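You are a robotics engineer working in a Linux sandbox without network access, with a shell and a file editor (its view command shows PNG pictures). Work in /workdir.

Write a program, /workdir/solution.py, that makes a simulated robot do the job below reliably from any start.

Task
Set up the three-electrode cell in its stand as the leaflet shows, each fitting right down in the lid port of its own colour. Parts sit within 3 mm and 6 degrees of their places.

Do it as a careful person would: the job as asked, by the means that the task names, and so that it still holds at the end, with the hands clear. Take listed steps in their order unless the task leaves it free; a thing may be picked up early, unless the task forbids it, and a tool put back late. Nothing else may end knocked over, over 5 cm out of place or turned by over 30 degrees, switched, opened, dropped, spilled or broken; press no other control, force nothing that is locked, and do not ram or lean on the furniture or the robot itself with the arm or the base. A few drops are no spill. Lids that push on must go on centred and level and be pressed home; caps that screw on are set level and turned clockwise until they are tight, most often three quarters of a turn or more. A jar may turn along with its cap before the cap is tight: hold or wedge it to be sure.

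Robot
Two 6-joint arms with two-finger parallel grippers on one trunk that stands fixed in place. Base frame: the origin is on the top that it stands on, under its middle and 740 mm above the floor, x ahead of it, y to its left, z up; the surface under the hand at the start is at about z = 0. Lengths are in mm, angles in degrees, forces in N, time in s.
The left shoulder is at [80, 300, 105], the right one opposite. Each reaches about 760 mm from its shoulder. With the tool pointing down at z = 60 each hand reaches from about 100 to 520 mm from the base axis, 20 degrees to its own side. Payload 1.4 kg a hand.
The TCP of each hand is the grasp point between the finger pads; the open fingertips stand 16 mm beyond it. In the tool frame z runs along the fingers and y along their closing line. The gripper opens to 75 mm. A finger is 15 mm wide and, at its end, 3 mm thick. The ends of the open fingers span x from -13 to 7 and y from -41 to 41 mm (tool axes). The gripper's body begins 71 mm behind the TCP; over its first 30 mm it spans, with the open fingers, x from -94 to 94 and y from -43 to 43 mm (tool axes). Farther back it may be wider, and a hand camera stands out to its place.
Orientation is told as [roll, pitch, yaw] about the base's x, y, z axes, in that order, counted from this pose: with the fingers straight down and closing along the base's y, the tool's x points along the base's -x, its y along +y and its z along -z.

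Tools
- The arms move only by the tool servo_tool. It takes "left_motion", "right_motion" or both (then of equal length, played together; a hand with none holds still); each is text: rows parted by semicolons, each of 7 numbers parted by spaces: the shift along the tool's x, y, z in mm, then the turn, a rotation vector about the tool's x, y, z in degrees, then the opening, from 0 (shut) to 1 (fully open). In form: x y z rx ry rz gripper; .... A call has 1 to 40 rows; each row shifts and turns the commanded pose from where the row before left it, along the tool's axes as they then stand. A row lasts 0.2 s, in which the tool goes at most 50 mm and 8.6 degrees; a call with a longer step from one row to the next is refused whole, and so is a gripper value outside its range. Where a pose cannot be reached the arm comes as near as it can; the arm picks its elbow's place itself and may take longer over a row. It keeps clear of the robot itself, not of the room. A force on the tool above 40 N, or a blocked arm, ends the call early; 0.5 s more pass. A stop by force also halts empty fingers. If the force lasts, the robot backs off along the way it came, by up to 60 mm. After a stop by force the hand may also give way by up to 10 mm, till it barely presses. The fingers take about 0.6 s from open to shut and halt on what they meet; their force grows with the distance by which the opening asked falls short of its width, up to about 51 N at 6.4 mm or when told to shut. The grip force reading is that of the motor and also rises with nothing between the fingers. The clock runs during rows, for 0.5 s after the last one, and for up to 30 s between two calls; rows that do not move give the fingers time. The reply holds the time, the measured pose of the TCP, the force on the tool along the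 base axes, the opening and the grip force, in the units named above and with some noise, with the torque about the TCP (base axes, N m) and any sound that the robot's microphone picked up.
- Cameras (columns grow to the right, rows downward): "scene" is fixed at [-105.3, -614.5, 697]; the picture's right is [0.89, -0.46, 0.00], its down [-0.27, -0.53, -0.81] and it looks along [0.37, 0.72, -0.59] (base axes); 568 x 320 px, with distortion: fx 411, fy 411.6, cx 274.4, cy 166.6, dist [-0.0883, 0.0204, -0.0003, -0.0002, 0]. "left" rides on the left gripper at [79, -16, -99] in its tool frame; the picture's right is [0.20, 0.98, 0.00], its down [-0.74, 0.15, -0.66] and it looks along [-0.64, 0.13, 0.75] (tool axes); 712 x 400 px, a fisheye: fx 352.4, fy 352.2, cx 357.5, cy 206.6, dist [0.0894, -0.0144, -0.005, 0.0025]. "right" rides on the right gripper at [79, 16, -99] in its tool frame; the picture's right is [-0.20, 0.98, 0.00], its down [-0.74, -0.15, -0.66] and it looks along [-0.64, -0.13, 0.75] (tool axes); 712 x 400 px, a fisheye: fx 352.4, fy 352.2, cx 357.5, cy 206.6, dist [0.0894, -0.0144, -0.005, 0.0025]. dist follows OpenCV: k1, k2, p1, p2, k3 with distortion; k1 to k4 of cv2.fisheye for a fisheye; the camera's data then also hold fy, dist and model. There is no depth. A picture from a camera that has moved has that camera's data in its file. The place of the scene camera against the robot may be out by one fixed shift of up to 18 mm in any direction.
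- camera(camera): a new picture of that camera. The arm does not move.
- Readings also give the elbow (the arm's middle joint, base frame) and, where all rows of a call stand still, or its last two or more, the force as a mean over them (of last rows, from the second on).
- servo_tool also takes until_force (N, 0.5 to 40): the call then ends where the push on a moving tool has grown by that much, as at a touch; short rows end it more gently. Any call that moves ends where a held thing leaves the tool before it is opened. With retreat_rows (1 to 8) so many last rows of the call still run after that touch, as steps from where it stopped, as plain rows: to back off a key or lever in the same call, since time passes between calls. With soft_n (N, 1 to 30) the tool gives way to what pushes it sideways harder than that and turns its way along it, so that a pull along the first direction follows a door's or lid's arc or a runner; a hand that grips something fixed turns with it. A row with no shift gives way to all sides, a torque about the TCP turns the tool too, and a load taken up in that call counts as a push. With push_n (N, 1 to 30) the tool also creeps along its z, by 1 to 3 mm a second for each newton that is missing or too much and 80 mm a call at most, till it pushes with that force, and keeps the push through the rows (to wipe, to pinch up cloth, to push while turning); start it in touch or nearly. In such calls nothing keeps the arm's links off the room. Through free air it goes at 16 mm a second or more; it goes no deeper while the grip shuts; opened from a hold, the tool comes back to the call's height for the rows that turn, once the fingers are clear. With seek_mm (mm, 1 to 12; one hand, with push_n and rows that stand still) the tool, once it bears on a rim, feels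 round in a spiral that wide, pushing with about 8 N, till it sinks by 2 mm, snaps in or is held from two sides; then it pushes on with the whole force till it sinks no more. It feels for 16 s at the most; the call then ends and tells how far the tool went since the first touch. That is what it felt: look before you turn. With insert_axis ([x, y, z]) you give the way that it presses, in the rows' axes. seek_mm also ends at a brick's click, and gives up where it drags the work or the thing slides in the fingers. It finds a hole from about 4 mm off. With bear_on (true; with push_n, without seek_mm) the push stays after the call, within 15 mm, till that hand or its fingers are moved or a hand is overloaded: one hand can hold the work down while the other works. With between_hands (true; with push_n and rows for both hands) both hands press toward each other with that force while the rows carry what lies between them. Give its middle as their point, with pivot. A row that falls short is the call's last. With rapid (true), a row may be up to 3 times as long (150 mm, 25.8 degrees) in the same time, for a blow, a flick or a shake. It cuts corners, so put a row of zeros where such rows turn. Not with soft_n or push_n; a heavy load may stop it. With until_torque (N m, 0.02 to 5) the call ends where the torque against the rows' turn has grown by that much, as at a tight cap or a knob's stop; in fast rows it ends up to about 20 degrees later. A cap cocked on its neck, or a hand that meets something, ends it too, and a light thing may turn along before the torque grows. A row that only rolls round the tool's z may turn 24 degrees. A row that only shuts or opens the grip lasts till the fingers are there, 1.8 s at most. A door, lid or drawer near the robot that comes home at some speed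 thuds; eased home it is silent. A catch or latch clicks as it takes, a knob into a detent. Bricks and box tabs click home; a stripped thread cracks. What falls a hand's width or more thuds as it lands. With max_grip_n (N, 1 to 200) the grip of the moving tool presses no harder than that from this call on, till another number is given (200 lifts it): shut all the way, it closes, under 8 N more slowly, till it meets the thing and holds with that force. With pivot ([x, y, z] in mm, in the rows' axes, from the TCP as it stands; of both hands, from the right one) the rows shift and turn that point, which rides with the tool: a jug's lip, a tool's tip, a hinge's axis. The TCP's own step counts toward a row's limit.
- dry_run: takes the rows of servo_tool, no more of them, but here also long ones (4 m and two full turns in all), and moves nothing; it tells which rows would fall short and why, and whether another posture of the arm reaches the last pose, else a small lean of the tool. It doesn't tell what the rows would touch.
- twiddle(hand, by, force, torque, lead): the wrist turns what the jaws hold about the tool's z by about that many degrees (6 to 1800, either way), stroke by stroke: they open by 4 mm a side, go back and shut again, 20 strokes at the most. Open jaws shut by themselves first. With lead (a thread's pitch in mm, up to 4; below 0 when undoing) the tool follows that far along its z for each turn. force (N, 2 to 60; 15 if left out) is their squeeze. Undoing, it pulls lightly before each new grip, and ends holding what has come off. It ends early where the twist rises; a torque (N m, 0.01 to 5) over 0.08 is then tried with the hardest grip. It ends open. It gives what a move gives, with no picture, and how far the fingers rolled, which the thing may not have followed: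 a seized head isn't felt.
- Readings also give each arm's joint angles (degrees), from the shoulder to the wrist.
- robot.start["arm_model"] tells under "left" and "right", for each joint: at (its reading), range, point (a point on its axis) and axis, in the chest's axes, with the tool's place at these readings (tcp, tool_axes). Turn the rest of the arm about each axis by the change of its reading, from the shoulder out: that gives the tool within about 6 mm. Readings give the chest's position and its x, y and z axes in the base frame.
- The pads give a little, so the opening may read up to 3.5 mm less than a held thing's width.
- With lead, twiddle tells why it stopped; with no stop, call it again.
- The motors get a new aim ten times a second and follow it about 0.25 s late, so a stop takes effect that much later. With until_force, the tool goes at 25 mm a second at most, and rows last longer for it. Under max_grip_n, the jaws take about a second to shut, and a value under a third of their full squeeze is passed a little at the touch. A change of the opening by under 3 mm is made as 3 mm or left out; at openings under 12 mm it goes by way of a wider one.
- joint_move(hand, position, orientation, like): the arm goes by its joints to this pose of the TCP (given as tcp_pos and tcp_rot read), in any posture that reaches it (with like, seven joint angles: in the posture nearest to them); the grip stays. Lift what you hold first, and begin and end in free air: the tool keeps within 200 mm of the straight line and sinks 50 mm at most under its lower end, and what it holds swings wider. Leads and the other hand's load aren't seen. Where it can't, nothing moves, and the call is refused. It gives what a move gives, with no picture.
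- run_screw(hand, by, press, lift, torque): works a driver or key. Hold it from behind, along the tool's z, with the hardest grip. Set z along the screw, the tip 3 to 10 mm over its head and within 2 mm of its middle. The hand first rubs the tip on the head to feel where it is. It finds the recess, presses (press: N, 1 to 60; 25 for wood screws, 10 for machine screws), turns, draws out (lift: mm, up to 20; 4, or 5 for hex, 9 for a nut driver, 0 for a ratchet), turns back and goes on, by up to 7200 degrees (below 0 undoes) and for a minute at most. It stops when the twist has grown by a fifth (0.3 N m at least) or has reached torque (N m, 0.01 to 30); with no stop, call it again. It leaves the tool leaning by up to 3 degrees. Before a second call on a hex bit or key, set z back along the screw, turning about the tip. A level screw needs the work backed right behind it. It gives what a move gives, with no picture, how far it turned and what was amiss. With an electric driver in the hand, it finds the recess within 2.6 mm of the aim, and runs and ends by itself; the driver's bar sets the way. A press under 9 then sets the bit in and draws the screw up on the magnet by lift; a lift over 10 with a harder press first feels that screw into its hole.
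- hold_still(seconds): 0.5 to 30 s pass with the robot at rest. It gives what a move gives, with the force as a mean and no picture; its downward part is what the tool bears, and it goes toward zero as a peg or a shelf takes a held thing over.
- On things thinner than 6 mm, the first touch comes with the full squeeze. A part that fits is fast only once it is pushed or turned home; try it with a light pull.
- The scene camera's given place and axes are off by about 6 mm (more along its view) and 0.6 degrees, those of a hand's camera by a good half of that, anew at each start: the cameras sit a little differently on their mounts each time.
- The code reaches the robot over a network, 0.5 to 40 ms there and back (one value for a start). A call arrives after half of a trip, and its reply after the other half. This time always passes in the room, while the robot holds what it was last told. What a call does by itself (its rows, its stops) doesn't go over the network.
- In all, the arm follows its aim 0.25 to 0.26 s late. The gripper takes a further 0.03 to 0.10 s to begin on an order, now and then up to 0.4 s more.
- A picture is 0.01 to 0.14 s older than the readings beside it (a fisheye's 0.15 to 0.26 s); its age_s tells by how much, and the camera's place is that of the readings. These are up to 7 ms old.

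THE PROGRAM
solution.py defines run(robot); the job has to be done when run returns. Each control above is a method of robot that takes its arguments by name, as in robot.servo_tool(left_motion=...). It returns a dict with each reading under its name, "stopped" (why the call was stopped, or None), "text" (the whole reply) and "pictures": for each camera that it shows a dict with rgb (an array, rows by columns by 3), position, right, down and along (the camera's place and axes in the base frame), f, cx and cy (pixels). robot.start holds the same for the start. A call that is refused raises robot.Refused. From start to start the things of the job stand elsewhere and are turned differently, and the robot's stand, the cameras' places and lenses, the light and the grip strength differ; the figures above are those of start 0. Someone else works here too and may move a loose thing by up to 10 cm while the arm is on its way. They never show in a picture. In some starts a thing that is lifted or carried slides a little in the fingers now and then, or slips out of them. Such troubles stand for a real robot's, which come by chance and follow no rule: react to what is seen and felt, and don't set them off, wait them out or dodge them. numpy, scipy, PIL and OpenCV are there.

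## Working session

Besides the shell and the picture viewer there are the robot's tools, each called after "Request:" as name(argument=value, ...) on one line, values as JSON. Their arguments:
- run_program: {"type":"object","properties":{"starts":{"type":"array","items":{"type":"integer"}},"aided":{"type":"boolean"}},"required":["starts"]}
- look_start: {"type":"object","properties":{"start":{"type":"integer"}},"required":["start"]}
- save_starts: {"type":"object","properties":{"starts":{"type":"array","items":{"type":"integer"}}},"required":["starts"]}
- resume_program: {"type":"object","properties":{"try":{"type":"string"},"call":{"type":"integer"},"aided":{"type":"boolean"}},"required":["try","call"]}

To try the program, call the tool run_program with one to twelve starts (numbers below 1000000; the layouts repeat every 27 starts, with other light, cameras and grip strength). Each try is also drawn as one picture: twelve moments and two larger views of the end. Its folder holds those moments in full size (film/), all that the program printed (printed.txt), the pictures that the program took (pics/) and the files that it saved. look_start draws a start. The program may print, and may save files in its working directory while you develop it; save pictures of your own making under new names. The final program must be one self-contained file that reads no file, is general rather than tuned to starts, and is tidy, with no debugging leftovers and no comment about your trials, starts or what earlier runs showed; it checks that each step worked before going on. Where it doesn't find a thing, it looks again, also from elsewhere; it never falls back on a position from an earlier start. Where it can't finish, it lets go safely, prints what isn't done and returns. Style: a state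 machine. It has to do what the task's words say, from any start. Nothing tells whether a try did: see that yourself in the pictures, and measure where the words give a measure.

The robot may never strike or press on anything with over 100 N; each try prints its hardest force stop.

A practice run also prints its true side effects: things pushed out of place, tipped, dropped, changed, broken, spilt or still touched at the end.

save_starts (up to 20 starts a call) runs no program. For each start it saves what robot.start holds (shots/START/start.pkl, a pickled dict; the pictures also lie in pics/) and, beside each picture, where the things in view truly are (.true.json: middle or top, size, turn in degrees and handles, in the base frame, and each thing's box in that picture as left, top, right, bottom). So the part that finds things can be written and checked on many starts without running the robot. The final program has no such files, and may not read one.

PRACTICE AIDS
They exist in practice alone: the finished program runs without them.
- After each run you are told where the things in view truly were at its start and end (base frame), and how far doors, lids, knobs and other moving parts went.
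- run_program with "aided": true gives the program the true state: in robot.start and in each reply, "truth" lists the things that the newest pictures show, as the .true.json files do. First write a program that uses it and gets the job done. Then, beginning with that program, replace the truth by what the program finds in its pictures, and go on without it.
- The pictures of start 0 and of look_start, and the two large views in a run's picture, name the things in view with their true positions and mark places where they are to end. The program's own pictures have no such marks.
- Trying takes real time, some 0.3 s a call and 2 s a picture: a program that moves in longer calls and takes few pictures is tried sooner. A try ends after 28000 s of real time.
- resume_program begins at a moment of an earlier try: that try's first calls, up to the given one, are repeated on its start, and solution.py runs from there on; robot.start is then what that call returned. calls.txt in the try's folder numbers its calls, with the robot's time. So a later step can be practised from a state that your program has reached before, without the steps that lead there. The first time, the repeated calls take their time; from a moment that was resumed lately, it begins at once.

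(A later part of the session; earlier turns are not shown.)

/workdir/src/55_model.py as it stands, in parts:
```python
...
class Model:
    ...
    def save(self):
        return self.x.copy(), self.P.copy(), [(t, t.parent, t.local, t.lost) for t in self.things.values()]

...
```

```bash
cd /workdir; cat src/60_eyes.py src/50_fit.py
```

```text
# ---------------------------------------------------------------- looking

def doubt(*sigma):
    """The covariance of a small pose with these deviations in mm and degrees."""
    return np.diag(np.square(sigma * UNITS))


def resting(M, spread):
    """The covariance, in its own axes, of a thing that rests at M and has the covariance spread along the table."""
    R = np.kron(np.eye(2), M[:3, :3])
    return R.T @ (spread + doubt(0, 0, 0.5, 1.5, 1.5, 0) * (M[2, 3] > 1)) @ R


ON_TABLE = doubt(100, 100, 0.1, 0.03, 0.03, 10)
IN_HOLE = doubt(0.3, 0.3, 0.15, 0.5, 0.5, 0.01)
NUDGED = doubt(4, 4, 0, 0, 0, 4)
SPOTTED = doubt(5, 5, 0, 0, 0, 2.5)
BLUR = doubt(0.25, 0.25, 0.25, 0.1, 0.1, 0.1)
BENCH = np.array([[0, -680], [680, 680]])
# The score at which a thing counts as spotted, and the support at which its fit holds.
FOUND = dict(stand=0.6, lid=0.45, cell=0.55, rack=0.6, **dict.fromkeys(PORTS, 0.6))
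SUPPORT = dict(stand=0.55, lid=0.6, cell=0.45, black=0.58, yellow=0.55, red=0.6, blue=0.6, green=0.62)


class Eyes:
    """Takes pictures and keeps the model up to date with what they show."""

    def __init__(self, robot, model):
        self.robot, self.model, self.things = robot, model, model.things
        self.label, self.leaflet_score, self.album = 0.0, 0.0, []
        self.spots = np.mgrid[60:620:40, -640:641:40, 20:21].reshape(3, -1).T.astype(float)
        self.unseen = {name: np.ones(len(self.spots)) for name in FOUND}
        for arm in model.arms:
            self.seat_camera(View(robot.start["pictures"][arm.side], arm, fingers=True))
            self.find_leaflet(View(robot.start["pictures"][arm.side], arm))

    def seat_camera(self, view):
        """Finds where the camera sits on the hand from the fingers that it sees."""
        def fingers(x):
            return inv(view.arm.lens_seat(x[..., view.arm.slot]))

        fit = Fit(view, fingers_shape(view.arm.width), *self.model.expect(fingers))
        if fit.support > 0.6:
            self.model.update(fingers, fit.M, fit.information, fit.pull)

    def oriented(self, arm):
        """Whether the arm's camera knows which way is up."""
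        spread = self.model.expect(lambda x: inv(self.model.eye(arm, x)))[1]
        return spread[3, 3] + spread[4, 4] < (1.3 * RAD) ** 2

    def look(self, arm):
        """Takes a picture. Returns, for the things that should show in it, whether they did."""
        self.model.age()
        view = View(self.robot.camera(camera=arm.side)["pictures"][arm.side], arm)
        seen = {}
        for name in ("stand", "lid", "rack", "cell", *PORTS):
            thing = self.things[name]
            if name not in ("stand", "lid") and not self.oriented(arm):
                break
            if name not in seen and not thing.lost:
                seen.update(self.track(view, thing))
            if thing.parent is None and (thing.lost or thing.fell or seen.get(name) is False):
                seen.update(self.find(view, thing))
        if self.oriented(arm):
            covered = view.lens.shows(self.model.eye(arm), self.spots, 35, 560)
            for weights in self.unseen.values():
                weights[covered] *= 0.15
        if len(self.album) < 10:
            self.find_leaflet(view)
        return seen

    def find_leaflet(self, view):
        """Places the leaflet by this picture and all before it together, for each one shows only a part of it."""
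        leaflet, views = self.things["leaflet"], []
        spots, yaws, _ = leaflet.shape.stances[0]
        self.album.append((view.arm, view.arm.q, view.lens, {look: view.likeness[look] for look, _ in spots}))
        blocks = self.model.blocks([thing for thing in self.things.values() if thing is not leaflet])
        for arm, q, lens, maps in self.album:
            if self.oriented(arm):
                eye, hidden = arm.hand(q) @ arm.lens_seat(), np.uint8(lens.hidden)
                for x, y, yaw, a, b, r, top in blocks:
                    X = apply(inv(eye) @ upright(x, y, 0, yaw), mirrored([(a + r, b + r, 0), (a + r, b + r, top)]))
                    if X[:, 2].min() > 0:
                        cv2.fillConvexPoly(hidden, cv2.convexHull(np.int32(lens.pixel(X))), 1)
                views.append((lens, eye, maps, hidden > 0))
        found = views and candidates(views, spots, yaws, (250, -680), (580, 680), 8, 0.5)
        if found and found[0][0] > 0.7:
            self.leaflet_score = found[0][0]
            self.model.put(leaflet, None, found[0][1], NUDGED)

    def unhidden(self, eyes, points, but):
        """Which points no thing hides from their eyes."""
        free = np.ones(len(points), bool)
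        for other in self.things.values():
            if other is not but and other.placed():
                M = inv(self.model.pose(other))
                free &= ~other.shape.hides(apply(M, points), apply(M, eyes), 0.3)
        return free

    def free_sight(self, arm, eye, points, but):
        """Which points are hidden from an arm's camera at eye neither by a thing nor by an arm."""
        free = self.unhidden(eye[None], points, but)
        for each in self.model.arms:
            free &= ~each.hides(each.q, points, eye[None], each is not arm)
        return free

    def fit(self, view, thing, M, spread):
        """Fits a thing from the guess M, and notes whether enough of it shows and whether the fit holds."""
        eye = self.model.eye(view.arm)
        fit = Fit(view, thing.shape, M, spread + BLUR,
                  lambda X: self.free_sight(view.arm, eye[:3, 3], apply(eye, X), thing))
        fit.shows = fit.count >= 18 and (thing.name in PORTS or fit.share > 0.25)
        fit.holds = fit.shows and fit.support > SUPPORT[thing.name] and fit.surprise < 30
        if thing.name == "stand":
            fit.holds &= fit.backing(DARK, otherwise=1) > 0.25  # Its ring fits at any turn; only its plate tells.
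        return fit

    def sighting(self, view, thing):
        """A thing's pose in the camera's frame, as a function of the state."""
        return lambda x: inv(self.model.eye(view.arm, x)) @ self.model.pose(thing, x)

    def take_in(self, view, thing, fit):
        """Updates the model by a fit."""
        self.model.update(self.sighting(view, thing), fit.M, fit.information, fit.pull)
        if thing.name == "stand":
            self.read_label(view, fit.M)
        return {thing.name: True}

    def track(self, view, thing):
        """Looks for a thing where it should be, and if it is not there, as far off as it may have slid."""
        if not thing.placed():
            return {}
        if thing.name == "rack":
            seen = {}
            for name in sorted(self.model.children(thing), key=SUPPORT.get, reverse=True):
                seen.update(self.track(view, self.things[name]))
            return {**seen, "rack": sum(seen.values()) >= len(seen) / 2} if seen else {}
        M, spread = self.model.expect(self.sighting(view, thing))
        if norm(M[:3, 3]) > (800 if thing.name == "stand" else 480):
            return {}
        fit = self.fit(view, thing, M, spread)
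        if fit.shows and not fit.holds:
            slack = self.model.slack(thing)
            loose, slid = self.fit(view, thing, M, spread + slack), 0
            for slide in (15, 30) if thing.name == "cell" and isinstance(thing.parent, Arm) else ():
                lower = self.fit(view, thing, M @ shift(-slide * UP), spread + slack)
                if lower.holds and lower.support > max(0.55, loose.support + 0.1):
                    loose, slid = lower, slide
            if loose.holds and (slid or fit.surprise > 20 or loose.support > fit.support + 0.18):
                thing.local = thing.local @ shift(-slid * UP)
                self.model.loosen(thing, slack)
                fit = loose
            fit.holds = loose.holds
        if fit.holds:
            return self.take_in(view, thing, fit)
        return {thing.name: False} if fit.count >= 30 and (thing.name in PORTS or fit.share > 0.5) else {}

    def spot(self, view, thing):
        """Poses at which a thing may rest on the table: all over it, or around the place that it has left."""
        was = None if thing.local is None else self.model.pose(thing)
        region = BENCH if thing.lost else was[:2, 3] + [[-140], [140]]
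        heads = [(LOOKS[n], [(SLOTS[n], 0, RACK_TOP + k * HEAD_TOP[n]) for k in (0.3, 0.6, 0.85)])
                 for n in self.model.children(thing) if thing.name == "rack"]
        picture = view.lens, self.model.eye(view.arm), view.likeness, view.lens.hidden
        for spots, yaws, poses in thing.shape.stances[:None if thing.fell else 1]:
            for score, W in candidates([picture], spots + heads, yaws, *region, 3):
                for pose in W @ np.array(poses) if score > FOUND[thing.name] and not self.crowded(thing, W) else ():
                    # The stand looks much the same both ways round, so it keeps the way that it had.
                    about = thing.name == "stand" and was is not None and pose[:2, 0] @ was[:2, 0] < 0
                    yield pose @ turn(2, np.pi * about)

    def find(self, view, thing):
        """Looks for a thing on the table and takes the pose that fits best."""
        if thing.name == "rack":
            return self.find_rack(view, thing)
        fits = [(self.fit_afresh(view, thing, W), W) for W in self.spot(view, thing)]
        fits = [(fit, W) for fit, W in fits if fit.holds]
        fits.sort(key=lambda pair: -pair[0].support - pair[0].backing(LINE, ROD))
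        if thing.fell: note("      found", [(round(f.support, 2), round(f.backing(LINE, ROD), 2), f.count, W[:3, 3].round(), W[:3, 2].round(1)) for f, W in fits]) #DEV
        if not fits:
            return {}
        fit, W = fits[0]
        if thing.lost or not self.agrees(view, thing, fit):
            self.model.put(thing, None, W, resting(W, ON_TABLE))
        return self.take_in(view, thing, fit)

    def find_rack(self, view, rack):
        """The rack is known by the fittings in it."""
        for W in list(self.spot(view, rack)):
            saved, M = self.model.save(), inv(self.model.eye(view.arm)) @ W
            self.model.put(rack, None, W, ON_TABLE)
            self.model.update(self.sighting(view, rack), M, np.linalg.pinv(SPOTTED))
            seen = self.track(view, rack)
            if seen.get("rack"):
                return seen
            self.model.restore(saved)
        return {}

    def fit_afresh(self, view, thing, W):
        """Fits a thing that was spotted at W: its bearing is known then, its distance and lean hardly."""
        M, spread = self.model.expect(lambda x: inv(self.model.eye(view.arm, x)) @ W)
        sight = unit(inv(M)[:3, 3])
        bearing = np.zeros((6, 6))
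        bearing[:3, :3] = (np.eye(3) - np.outer(sight, sight)) / 4 ** 2
        spread = np.linalg.inv(np.linalg.inv(spread + resting(W, ON_TABLE)) + bearing)
        fit = self.fit(view, thing, M, spread)
        fit = self.fit(view, thing, fit.M, spread / 4) if fit.support > 0.25 and fit.surprise < 30 else fit
        if thing.name in PORTS:
            fit.holds &= fit.share > 0.5 and fit.count > 30 and fit.support > 0.8
        elif lying(W):
            fit.holds &= fit.backing(LINE) > 0.83  # Only its graduation tells which end of a lying cell is open.
        else:
            fit.holds &= fit.share > 0.5 and fit.count > 60 and (thing.name != "stand" or fit.backing(DARK) > 0.45)
        return fit

    def agrees(self, view, thing, fit):
        """Whether a fit agrees with where the thing is thought to be."""
        M, spread = self.model.expect(self.sighting(view, thing))
        d = unsmall(inv(M) @ fit.M)
        return d @ np.linalg.solve(np.eye(6) + fit.information @ (spread + BLUR), fit.information @ d) < 25

    def crowded(self, thing, W):
        """Whether another known thing already stands at W."""
        blocks = self.model.blocks([t for t in self.things.values() if t.root() is not thing and t.name != "leaflet"])
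        return block_gaps(blocks, W[:3, 3]) < 15

    def read_label(self, view, M):
        """Weighs up whether the stand's label is on the long side towards its -y (above 0) or on the other."""
        eye = inv(M)[:3, 3]
        side = np.sign(eye[1])
        points = np.array([(x, 55 * side, z) for x in np.r_[-30:31:2, -62:-44:2, 46:63:2] for z in (7, 8.5, 10)])
        uv, pose = view.lens.pixel(apply(M, points)), self.model.pose(self.things["stand"])
        tall = norm(uv[0] - uv[2]) / 3
        if abs(eye[1]) > 120 and tall > 0.45 and view.lens.usable(uv).all():
            if self.free_sight(view.arm, apply(pose, [eye])[0], apply(pose, points), self.things["stand"]).all():
                level = cv2.remap(view.rgb, uv[None].astype(np.float32), None, cv2.INTER_LINEAR)[0].mean(1)
                lettering = level[:93].mean() - level[93:].mean()
                self.label -= side * tall * np.clip(lettering - 8, -8, 8)


# ---------------------------------------------------------------- fitting a shape to a picture

def trace(view, M, E):
    """Edge samples in the picture: pixels, outward normals, and how the pixels move with a small pose after M."""
    X = apply(M, E[:, :3])
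    uv = view.lens.pixel(X)
    J = np.stack([(view.lens.pixel(X + 0.01 * axis) - uv) / 0.01 for axis in M[:3, :3].T], -1)
    along, out = (np.einsum("nij,nj->ni", J, E[:, k:k + 3]) for k in (3, 6))
    normal = unit(along[:, ::-1] * [1, -1])
    normal *= np.where((normal * out).sum(1) < 0, -1, 1)[:, None]
    return uv, normal, np.concatenate([J, np.cross(E[:, None, :3], J)], -1)


def find_edges(view, uv, normal, looks, reach, gauge):
    """Along each normal, the offset and strength of the likeliest edge within reach pixels; rods are gauge wide."""
    def section(middle):
        at = middle[:, None, None] + s[:, None, None] * normal[:, None, None]
        at = at + np.linspace(-1, 1, 5)[:, None] * along[:, None, None]
        at = at.reshape(len(uv), -1, 2).astype(np.float32)
        colours = cv2.remap(view.image, at, None, cv2.INTER_CUBIC, borderMode=cv2.BORDER_REPLICATE)
        return colours.reshape(len(uv), -1, 5, 3).mean(2)

    s = np.arange(-np.ceil(reach.max()) - 2, np.ceil(reach.max()) + 2.1, 0.5)
    along = normal[:, ::-1] * [1, -1] * np.where(looks == ROD, 4, 1.2)[:, None]
    cut = section(uv)
    level = np.einsum("nsc,nc->ns", cut, MIX[looks])
    ridge, step = level[:, 3:-3] - (level[:, :-6] + level[:, 6:]) / 2, level[:, 2:-4] - level[:, 4:-2]
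    strength = np.where((looks == LINE)[:, None], ridge, step)
    if ROD in looks:
        other = section(uv - gauge[:, None] * normal)
        one, two = cut[:, 2:-4] - cut[:, 4:-2], other[:, 4:-2] - other[:, 2:-4]
        alike = (one * two).sum(-1) / (np.maximum(norm(one), norm(two)) + 1e-6)
        strength = np.where((looks == ROD)[:, None], np.sqrt(np.maximum(alike, 0) * (norm(one) + norm(two))), strength)
    before, here, after = strength[:, :-2], strength[:, 1:-1], strength[:, 2:]
    s = s[4:-4] / reach[:, None]
    merit = np.where((here >= before) & (here > after) & (np.abs(s) <= 1), np.minimum(here, 25) * np.exp(-s * s), 0)
    at = np.arange(len(uv)), merit.argmax(1)
    a, b, c = before[at], here[at], after[at]
    return s[at] * reach + 0.25 * (a - c) / np.minimum(a - 2 * b + c, -1e-6), np.where(merit[at] > 0, b, 0)


def root(S):
    """A square root of a covariance."""
    values, vectors = np.linalg.eigh((S + S.T) / 2)
    return vectors * np.sqrt(np.maximum(values, 1e-14))


def rough_fit(view, M, E, spread):
    """The small pose after M, within the covariance spread, that best lays the samples on edges of their look."""
    E = E[E[:, 9] < LINE]
    E = E[::len(E) // 120 + 1]
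    uv, normal, J = trace(view, M, E)
    L, looks = root(spread), E[:, 9].astype(int)
    moves = (J @ L).reshape(-1, 6) / np.sqrt(len(E))
    _, sizes, ways = np.linalg.svd(moves, full_matrices=False)
    weight = (normal[:, :, None] * -MIX[looks][:, None]).reshape(-1, 6).astype(np.float32)
    typical = np.where(looks == GLASS, 8, 25)
    best, width = np.zeros((1, 6)), np.full(6, 1.3)
    for blur in (6, 3, 3, 1.5, 1.5, 1):
        if blur > 1.5 and sizes[0] * width[0] < blur:
            continue
        n = 2500 if len(best) == 1 and sizes[0] > 4 else 700
        z = np.vstack([best, best[RNG.integers(0, len(best), n)] + RNG.normal(0, 1, (n, 6)) * width @ ways])
        at = np.clip(np.rint(uv + np.einsum("nij,kj->kni", J @ L, z)).astype(int), 0, view.lens.size - 1)
        slopes = view.slope(blur).reshape(-1, 6)[at[..., 1] * view.lens.size[0] + at[..., 0]]
        slope = np.einsum("kni,ni->kn", slopes, weight)
        score = np.tanh(slope / typical).mean(1) - 0.004 * (z * z).sum(1)
        best = z[np.argsort(-score)[:12]]
        width = np.minimum(0.6, 0.45 * blur / (sizes + 1e-9))
    return L @ best[0]


class Fit:
    """A shape's pose in the camera's frame, fitted to the edges from a guess with the covariance spread.

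    good tells which of the samples in sight lie on an edge, and support is their share. information and pull give the
    cost of a further small pose d as d.information.d / 2 - pull.d, from the edges alone.
    """

    def __init__(self, view, shape, guess, spread, in_sight=None):
        self.view, self.shape, self.in_sight = view, shape, in_sight
        self.M, self.support, self.surprise = guess, 0.0, np.inf
        self.looks = self.good = np.zeros(0, bool)
        E = self.samples()
        self.count = (E[:, 9] < LINE).sum()
        if self.count < 12:
            return
        d = rough_fit(view, guess, E, spread)
        prior = np.eye(6 + len(MIX)) / 0.25 ** 2
        prior[:6, :6] = np.linalg.inv(spread + np.diag([1e-4] * 3 + [1e-9] * 3))
        for reach in (4, 3, 2.5, 2, 1.5):
            self.M = guess @ small(d)
            if reach in (4, 2.5):
                E = self.samples()
            if (E[:, 9] < LINE).sum() < 8:
                return
            uv, normal, J = trace(view, self.M, E)
            looks = E[:, 9].astype(int)
            J = np.einsum("ni,nij->nj", normal, J)
            gauge = 2 * ROD_RADIUS * (J[:, :3] * E[:, 6:9]).sum(1)
            offset, strength = find_edges(view, uv, normal, looks, np.where(looks == ROD, 1.5, 1) * reach, gauge)
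            # Blur makes all edges of one look seem a little swollen or shrunk; that is fitted along with the pose.
            J = np.c_[J, np.eye(len(MIX))[looks]]
            step, far = np.zeros(len(prior)), np.r_[d, np.zeros(len(MIX))]
            variance = 0.25 ** 2 + (2.0 / (strength + 1e-3)) ** 2
            for _ in range(3):
                miss = offset - J @ step
                weight = (strength > 2) / variance / (1 + miss ** 2 / (variance + (0.25 * reach) ** 2)) ** 2
                weight *= min(1, 50 / len(E))
                A = J.T @ (J * weight[:, None])
                step += np.linalg.solve(A + prior, J.T @ (weight * miss) - prior @ (far + step))
            d = unsmall(small(d) @ small(step[:6]))
        self.M, miss = guess @ small(d), offset - J @ step
        self.information = A[:6, :6] - A[:6, 6:] @ np.linalg.solve(A[6:, 6:] + prior[6:, 6:], A[6:, :6])
        self.pull = J[:, :6].T @ (weight * miss)
        self.looks, self.good = looks, (np.abs(miss) < 0.9) & (strength > np.where(looks < GLASS, 6, 3))
        self.support = self.good[looks != ROD].mean()
        self.surprise = d @ prior[:6, :6] @ d
        self.E, self.found, self.normal, self.weight, self.miss, self.strength = E, uv + offset[:, None] * normal, normal, weight, miss, strength #DEV

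    def backing(self, *looks, otherwise=0):
        """The support among the samples of some looks; if they are few, the missing ones count as otherwise."""
        good = self.good[np.isin(self.looks, looks)]
        return np.r_[good, np.full(max(20 - len(good), 0), otherwise)].mean()

    def samples(self):
        """The shape's edge samples that are in sight."""
        E, shows = self.shape.edges(inv(self.M)[:3, 3])
        X = apply(self.M, E[:, :3])
        facing = shows.sum()
        shows &= self.view.lens.usable(self.view.lens.pixel(X))
        if self.in_sight:
            shows[shows] = self.in_sight(X[shows])
        self.share = shows.sum() / max(facing, 1)
        self.index = np.flatnonzero(shows) #DEV
        return E[shows]


def candidates(views, spots, yaws, low, high, step, unseen=0.15):
    """Upright poses on the table between two corners where the spots have their looks, as (score, pose), best first.
    Each view is a lens, its pose, its likenesses and its hidden pixels; a spot that none shows scores as unseen."""
    rim = int(max(norm(np.array(points)[:, :2]).max() for _, points in spots) / step) + 2
    size = ((np.array(high) - low) / step).astype(int) + 1
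    grid = low + step * np.mgrid[-rim:size[0] + rim, -rim:size[1] + rim].transpose(1, 2, 0)
    planes = {}
    for look, z in {(look, p[2]) for look, points in spots for p in points}:
        total, weights = 1e-3 * unseen, 1e-3
        for lens, eye, maps, hidden in views:
            X = apply(inv(eye), np.dstack([grid, np.full(grid.shape[:2], z)]))
            uv = lens.pixel(X).astype(np.float32)
            weight = cv2.remap(np.float32(~hidden), uv, None, cv2.INTER_NEAREST) * np.float32(400 / norm(X)) ** 2
            total, weights = total + weight / 255 * cv2.remap(maps[look], uv, None, cv2.INTER_LINEAR), weights + weight
        planes[look, z] = total / weights
    best, best_yaw = np.zeros(size, np.float32), np.zeros(size)
    for yaw in yaws:
        score = 1
        for look, points in spots:
            cells = np.rint(apply(turn(2, yaw * RAD), points)[:, :2] / step).astype(int) + rim
            hits = sum(planes[look, p[2]][i:i + size[0], j:j + size[1]] for p, (i, j) in zip(points, cells))
            score = score * (hits / len(points) + 0.03)
        best_yaw[score > best] = yaw * RAD
        best = np.maximum(best, score)
    peaks = np.argwhere((best == cv2.dilate(best, np.ones((11, 11)))) & (best > 0.25 ** len(spots)))
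    peaks = sorted(map(tuple, peaks), key=lambda k: -best[k])[:5]
    return [(best[k] ** (1 / len(spots)), upright(*(low + step * np.array(k)), 0, best_yaw[k])) for k in peaks]
```

```bash
cd /workdir; cat src/70_plan.py; cat runs/028_start3026/calls.txt | cut -c1-140 | head -115
```

```text
# ---------------------------------------------------------------- choosing grips and viewpoints

class Part:
    """How a part is handled: what it goes into, where, and how deep; its grips, best first, each as a height on its
    axis and that point's x and z in the tool frame, and those for when it lies on its side; its width there, the jaws'
    openings for taking it and for letting go, their force, and the tilt of the hand that suits it."""

    def __init__(self, parent, seat, depth, grips, side_grips, width, openings, force, tilt):
        self.parent, self.seat, self.depth, self.grips, self.side_grips = parent, shift(seat), depth, grips, side_grips
        self.width, self.openings, self.force, self.tilt = width, openings, force, tilt


def fitting_part(name):
    top = HEAD_TOP[name]
    grips, opening = ([(10, 1, 11)], 22) if name == "black" else ([(top - 9, -1, 10), (top - 7, 4, 13)], 19)
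    side_grips = [(top - 4, x, 12.5) for x in (-3, 0.5, 4)]
    return Part("lid", (*PORTS[name], LID_TOP), SHAFT[name], grips, side_grips, 12, (26, opening), 40, 20)


PARTS = dict(cell=Part("stand", (0, 0, 15.2), 19.8, [(46, -1, 0)], [(46, -1, 0)], 57, (OPEN, OPEN), 25, 22),
             lid=Part("cell", (0, 0, 59.9), 9.4, [(14.5, -1, 10)], [], 59, (OPEN, OPEN), 35, 20),
             **{name: fitting_part(name) for name in PORTS})


def stand_off(name):
    """How far the open hand must rise from its grip to be well clear of the part."""
    return SHAPES[name].blocks[-1][-1] - PARTS[name].grips[0][0] + 38


def tip_of(name):
    """The middle of the end of a part that goes in first, in the part's frame."""
    return np.array([0, 0, -SHAFT.get(name, 0)], float)


def balls_of(name):
    """A part as balls (x, y, z, radius) in its own frame."""
    if name in PORTS:
        top = HEAD_TOP[name]
        return np.array([(0, 0, z, 3) for z in np.arange(3 - SHAFT[name], top + 6, 6)]
                        + [(0, 0, z, 6) for z in (6, top - 6)], float)
    _, _, _, r, top = SHAPES[name].blocks[0]
    points = np.vstack([circle(r - 6, z, 10) for z in np.linspace(6, top - 6, 3 if top > 30 else 2)])
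    return np.c_[points, np.full(len(points), 6)]


class Planner:
    """Works out free postures and ways from the model."""

    def __init__(self, robot, model, eyes):
        self.robot, self.model, self.eyes, self.things = robot, model, eyes, model.things
        self.areas, self.tried = [], []

    def open_up(self, a, b):
        """Lets the hands go low between two places."""
        (x, y), way = (a[:2] + b[:2]) / 2, b[:2] - a[:2]
        self.areas = [(x, y, np.arctan2(way[1], way[0]), norm(way) / 2, 0, 190, 999)]

    def body(self, arm, width=None, load=None):
        """The balls that ride with an arm's tool, with those of the thing it holds or of a load (name, pose)."""
        balls = [arm.hand_balls(arm.width if width is None else width)]
        held = [(n, inv(arm.hand()) @ self.model.pose(self.things[n])) for n in self.model.children(arm)]
        for name, M in held if load is None else load:
            b = balls_of(name)
            balls.append(np.c_[apply(M, b[:, :3]), b[:, 3]])
        return np.vstack(balls)

    def room(self, arm, body=None, others=None, but=None, floor=None):
        """The room around an arm, with the other arm in the given postures, without the thing but, and with the
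        things of the floor apart."""
        blocks = self.model.blocks([t for t in self.things.values() if t is not but and t not in (floor or [])])
        if self.things["leaflet"].local is None:
            blocks.append((740, 0, 0, 300, 900, 0, 300))
        balls = [np.c_[arm.other.balls(arm.other.true_frames(q), self.body(arm.other))]
                 for q in ([arm.other.q] if others is None else others)]
        return Room(arm, blocks, np.vstack([np.zeros((0, 4))] + balls), self.body(arm) if body is None else body,
                    self.areas, floor and self.model.blocks(filter(None, floor)))

    def rate(self, arm, name, hands, in_hand, under, opening):
        """How good each of the hand's poses is for taking a part out of its place or putting it there, and how far
        above it the part is clear."""
        part, thing = PARTS[name], self.things[name]
        rises = max(part.depth + RUN_UP + 8, stand_off(name)) + np.arange(0, 100, 20)
        poses = shift(np.outer(np.r_[0, rises[0] / 2, rises], UP)) @ hands[:, None]
        merit, rise = np.full(len(hands), -np.inf), np.zeros(len(hands))
        ok = arm.spare(arm.ik(poses[:, :3])).min(1) > -3
        q = arm.solve(poses[ok])
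        spare = np.minimum.accumulate(arm.spare(q), 1)[:, 2:]
        ok[ok], q, spare = spare[:, 0] > 2, q[spare[:, 0] > 2], spare[spare[:, 0] > 2]
        if ok.any():
            empty = self.room(arm, self.body(arm, opening, []), [], thing, [under])
            laden = self.room(arm, self.body(arm, part.width, [(name, in_hand)]), [], thing)
            clear = np.where(spare > 2, laden.clearance(q[:, 2:].reshape(-1, 6)).reshape(len(q), -1), -99)
            top = np.arange(len(q)), np.argmax(np.minimum(clear, 22), 1)
            gap = np.minimum(empty.clearance(q[:, 0]), np.minimum.accumulate(clear, 1)[top] + 3)
            ease = 0.3 * np.minimum(spare[top], 12) - np.abs(q[:, 0, 4:]) @ [0.04, 0.02] / RAD
            ease -= 0.02 * np.maximum(norm(hands[ok, :3, 3] - arm.base) - 420, 0)
            if under is thing.parent:
                points = apply(hands[ok] @ in_hand, circle(part.width / 2, part.grips[0][0] - 4, 4)).reshape(-1, 3)
                eyes = np.repeat((hands[ok] @ arm.mount)[:, :3, 3] + stand_off(name) * UP, 4, 0)
                ease -= 12 * (1 - self.eyes.unhidden(eyes, points, thing).reshape(-1, 4).mean(1))
            roomy = 1.5 * np.minimum(gap, 10) + 0.6 * np.minimum(clear[top], 22)
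            merit[ok] = np.where(gap > 1.5, roomy + ease, -np.inf)
            rise[ok] = rises[top[1]]
        return merit, rise

    def grip(self, name, W, under, local):
        """For taking a part from the pose W to a seat on the thing under: the best arm, the part's pose in its hand,
        the height of the grip, and how far to lift it; or None."""
        part, thing, best = PARTS[name], self.things[name], (-np.inf,)
        seat, yaws = self.model.pose(under) @ local, turn(2, np.arange(0, 360, 7.5) * RAD)
        self.open_up(W[:3, 3], seat[:3, 3])
        options = [(0.15 * abs(tilt - part.tilt) + 4 * k, tilt, *grip)
                   for tilt in range(-4, 61, 8) for k, grip in enumerate(part.grips)]
        if lying(W):
            options = [(0.1 * tilt + 2 * (side < 0), side * tilt, *grip)
                       for tilt in range(36, 109, 6) for side in (1, -1) for grip in part.side_grips]
        for cost, tilt, height, x, z in sorted(options):
            for arm in self.model.arms:
                if best[0] > 58 - cost:
                    break
                holds = shift([x, 0, z]) @ inv(yaws @ hand_pose([0, 0, height], 0, tilt * RAD))
                put, _ = self.rate(arm, name, seat @ inv(holds), holds[0], under, part.openings[1])
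                if put.max() + 32 - cost > best[0]:
                    take, rise = self.rate(arm, name, W @ inv(holds), holds[0], thing.parent, part.openings[0])
                    merit = take + (put if name == "lid" and under else put.max()) - cost
                    merit -= sum(4 * (norm(unsmall(inv(hold) @ holds)[:, 3:]) < 20 * RAD) for hold in self.tried)
                    k = np.argmax(merit)
                    best = max(best, (merit[k], arm, holds[k], height, rise[k]), key=lambda option: option[0])
        return best[1:] or None

    def free_spot(self, name, seat):
        """A bare place on the table near a part's seat that is handy both for the seat's arm and for the part's."""
        thing = self.things[name]
        here = self.model.pose(thing)[:3, 3]
        spots = seat[:3, 3] * [1, 1, 0] + RNG.uniform([-260, -260, 0], [260, 260, 0], (300, 3))
        merit = np.minimum(block_gaps(self.model.blocks(set(self.things.values()) - {thing}), spots), 110)
        merit -= 0.1 * norm(spots - seat[:3, 3]) + np.maximum(190 - norm(spots), 0) + np.maximum(spots[:, 0] - 400, 0)
        for place in seat[:3, 3], here:
            arm = min(self.model.arms, key=lambda a: norm(a.base - place))
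            merit -= np.maximum(np.abs(norm(spots - arm.base) - 300) - 80, 0)
        return upright(*spots[np.argmax(merit)], yaw_of(seat))

    def setting(self, arm, name, seat, under):
        """The best way to turn a held part over its seat, or None, and from how far above to come."""
        angles = np.arange(-180, 180, 4) if name != "lid" or under is None else np.zeros(1)
        yaws = turn(2, angles * RAD)
        hold = inv(arm.hand()) @ self.model.pose(self.things[name])
        merit, rise = self.rate(arm, name, seat @ yaws @ inv(hold), hold, under, PARTS[name].openings[1])
        merit -= 0.08 * np.abs(angles) * (name == "lid")
        return yaws[np.argmax(merit)] if np.isfinite(merit.max()) else None, rise[np.argmax(merit)]

    def viewpoints(self, arm, room, targets, distance, elevation):
        """Random free postures in which the camera is aimed near one of the targets, with the camera's poses."""
        n = 6000
        target = targets[RNG.integers(0, len(targets), n)]
        away = target - arm.base
        eye = (shift(target) @ turn(2, np.arctan2(away[:, 1], away[:, 0]) + RNG.normal(0, 55 * RAD, n))
               @ turn(1, (90 + RNG.uniform(*elevation, n)) * RAD) @ shift(np.outer(-RNG.uniform(*distance, n), UP))
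               @ turn(2, (90 + RNG.uniform(-130, 130, n)) * RAD)
               @ turn(0, RNG.uniform(-22, 22, n) * RAD) @ turn(1, RNG.uniform(-38, 38, n) * RAD))
        hands = eye @ inv(arm.lens_seat())
        q = arm.solve(hands[arm.spare(arm.ik(hands)) > 0][:900])
        q = q[arm.spare(q) > 4]
        q = q[room.clearance(q) > 28]
        return q, arm.hand(q) @ arm.lens_seat()

    def lens(self, arm):
        return Lens(self.robot.start["pictures"][arm.side], arm)

    def overviews(self, arm, weights):
        """Postures for looking over the table, best first, with how much of the weighted places each one shows."""
        spots = self.eyes.spots
        targets = spots[RNG.choice(len(spots), 200, p=weights / weights.sum())]
        q, eyes = self.viewpoints(arm, self.room(arm), targets, (260, 480), (35, 85))
        worth = self.lens(arm).shows(eyes, spots, 35, 520) @ weights / (1 + effort(q - arm.q) / 6)
        return [(worth[k], q[k]) for k in np.argsort(-worth)[:5]]

    def closeups(self, arm, postures, points, spread, but):
        """Postures, best first, that show the points against a plain ground and past the other arm, which will be in
        the given postures, and do most to pin down a place that has the covariance spread."""
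        q, eyes = self.viewpoints(arm, self.room(arm, others=postures), points.mean(0)[None], (130, 400), (15, 50))
        shown = self.lens(arm).shows(eyes, points, 20, 480).all(1)
        q, eyes = q[shown], eyes[shown, :3, 3]
        sight = points[0] - eyes
        across = np.eye(3) - unit(sight)[:, :, None] * unit(sight)[:, None]
        after = np.linalg.inv(np.linalg.inv(spread) + across / (0.0013 * norm(sight)[:, None, None]) ** 2)
        cost = np.sqrt(after[:, 0, 0] + after[:, 1, 1]) + 0.0015 * norm(sight) + 0.08 * effort(q - arm.q)
        eyes, points = np.repeat(eyes, len(points), 0), np.tile(points, (len(q), 1))
        hidden = arm.other.hides(postures[1], points, eyes) | ~self.eyes.unhidden(eyes, points, but)
        behind = points[:, None] + unit(points - eyes)[:, None] * np.arange(40, 600, 20)[:, None]
        clutter = self.model.blocks([thing for thing in self.things.values() if thing.root().name != "stand"])
        busy = ((block_gaps(clutter, behind) < 8) & (behind[..., 2] > 0)).any(1) | (behind[:, -1, 2] > 0)
        return q[np.argsort(cost + (3 * hidden + 1.5 * busy).reshape(len(q), -1).mean(1))[:5]] if len(q) else q
1 4.5 s servo_tool
2 8.7 s servo_tool
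3 11.6 s servo_tool
4 11.7 s camera
5 17.4 s servo_tool
6 17.4 s camera
7 24.0 s servo_tool
8 24.1 s camera
9 26.8 s servo_tool
10 26.9 s camera
11 31.0 s servo_tool
12 34.2 s servo_tool
13 37.8 s servo_tool
14 41.3 s servo_tool
15 43.1 s servo_tool
16 45.7 s servo_tool
17 48.3 s servo_tool
18 48.4 s camera
19 50.8 s servo_tool
20 53.3 s servo_tool
21 56.8 s servo_tool
22 56.8 s camera
23 61.5 s servo_tool
24 61.5 s camera
25 73.5 s servo_tool
26 73.5 s camera
27 81.1 s servo_tool
28 81.1 s camera
29 90.4 s servo_tool
30 90.4 s camera
31 96.2 s servo_tool
32 96.2 s camera
33 102.3 s servo_tool
34 102.3 s camera
35 107.1 s servo_tool
36 107.2 s camera
37 111.8 s servo_tool
38 111.8 s camera
39 116.5 s servo_tool
40 116.6 s camera
41 123.2 s servo_tool
42 123.2 s camera
43 127.0 s servo_tool
44 127.0 s camera
45 133.4 s servo_tool
46 133.4 s camera
47 142.2 s servo_tool
48 142.2 s camera
49 144.9 s servo_tool
50 147.5 s servo_tool
51 150.9 s servo_tool
52 150.9 s camera
53 157.3 s servo_tool
54 157.3 s camera
55 163.8 s servo_tool
56 163.8 s camera
57 167.8 s servo_tool
58 167.9 s camera
59 173.3 s servo_tool
60 173.3 s camera
61 179.0 s servo_tool
62 179.1 s camera
63 185.6 s servo_tool
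64 185.6 s camera
65 191.4 s servo_tool
66 191.4 s camera
67 203.7 s servo_tool
68 203.7 s camera
69 216.4 s servo_tool
70 216.4 s camera
71 223.7 s servo_tool
72 223.7 s camera
73 227.2 s servo_tool
74 227.2 s camera
75 232.7 s servo_tool
76 232.7 s camera
77 237.2 s servo_tool
78 237.3 s camera
79 239.7 s servo_tool
80 242.3 s servo_tool
81 246.7 s servo_tool
82 246.7 s camera
83 251.0 s servo_tool
84 251.1 s camera
85 260.3 s servo_tool
86 260.4 s camera
87 262.9 s servo_tool
88 262.9 s camera
89 267.1 s servo_tool
90 270.2 s servo_tool
91 273.8 s servo_tool
92 276.9 s servo_tool
93 276.9 s camera
94 291.8 s servo_tool
95 295.2 s servo_tool
96 295.2 s camera
97 299.9 s servo_tool
98 299.9 s camera
99 301.8 s servo_tool
100 305.2 s servo_tool
101 312.7 s servo_tool
102 312.8 s camera
103 316.0 s servo_tool
104 316.1 s camera
105 320.4 s servo_tool
106 323.6 s servo_tool
107 328.7 s servo_tool
108 339.9 s servo_tool
109 361.6 s servo_tool
110 361.7 s camera
111 371.0 s servo_tool
112 371.1 s camera
113 374.2 s servo_tool
114 374.2 s camera
115 374.5 s camera
```

```bash
cd /workdir; cat runs/028_start3026/pics/025_left.json; python3 - <<'E'
import glob,json,numpy as np,cv2
from PIL import Image, ImageDraw
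fs=[f for f in sorted(glob.glob('runs/028_start3026/pics/*.png')) if 25<=int(f.split('/')[-1][:3])<=109]
print(len(fs))
W,H=356,200
sheet=Image.new('RGB',(W*5,H*((len(fs)+4)//5)))
for i,f in enumerate(fs):
    im=Image.open(f).convert('RGB').resize((W,H))
    ImageDraw.Draw(im).text((4,4),f.split('/')[-1],fill=(255,0,0))
    sheet.paste(im,(W*(i%5),H*(i//5)))
sheet.save('/tmp/sheet3026.png')
E
```

```text
{"position": [144.9, 264.2, 212.9], "right": [0.6018, 0.7985, 0.0183], "down": [0.3979, -0.3196, 0.86], "along": [0.6926, -0.5102, -0.51], "f": 352.4, "cx": 357.5, "cy": 206.6, "fy": 352.2, "dist": [0.0894, -0.0144, -0.005, 0.0025], "model": "fisheye", "age_s": 0.187}31
```

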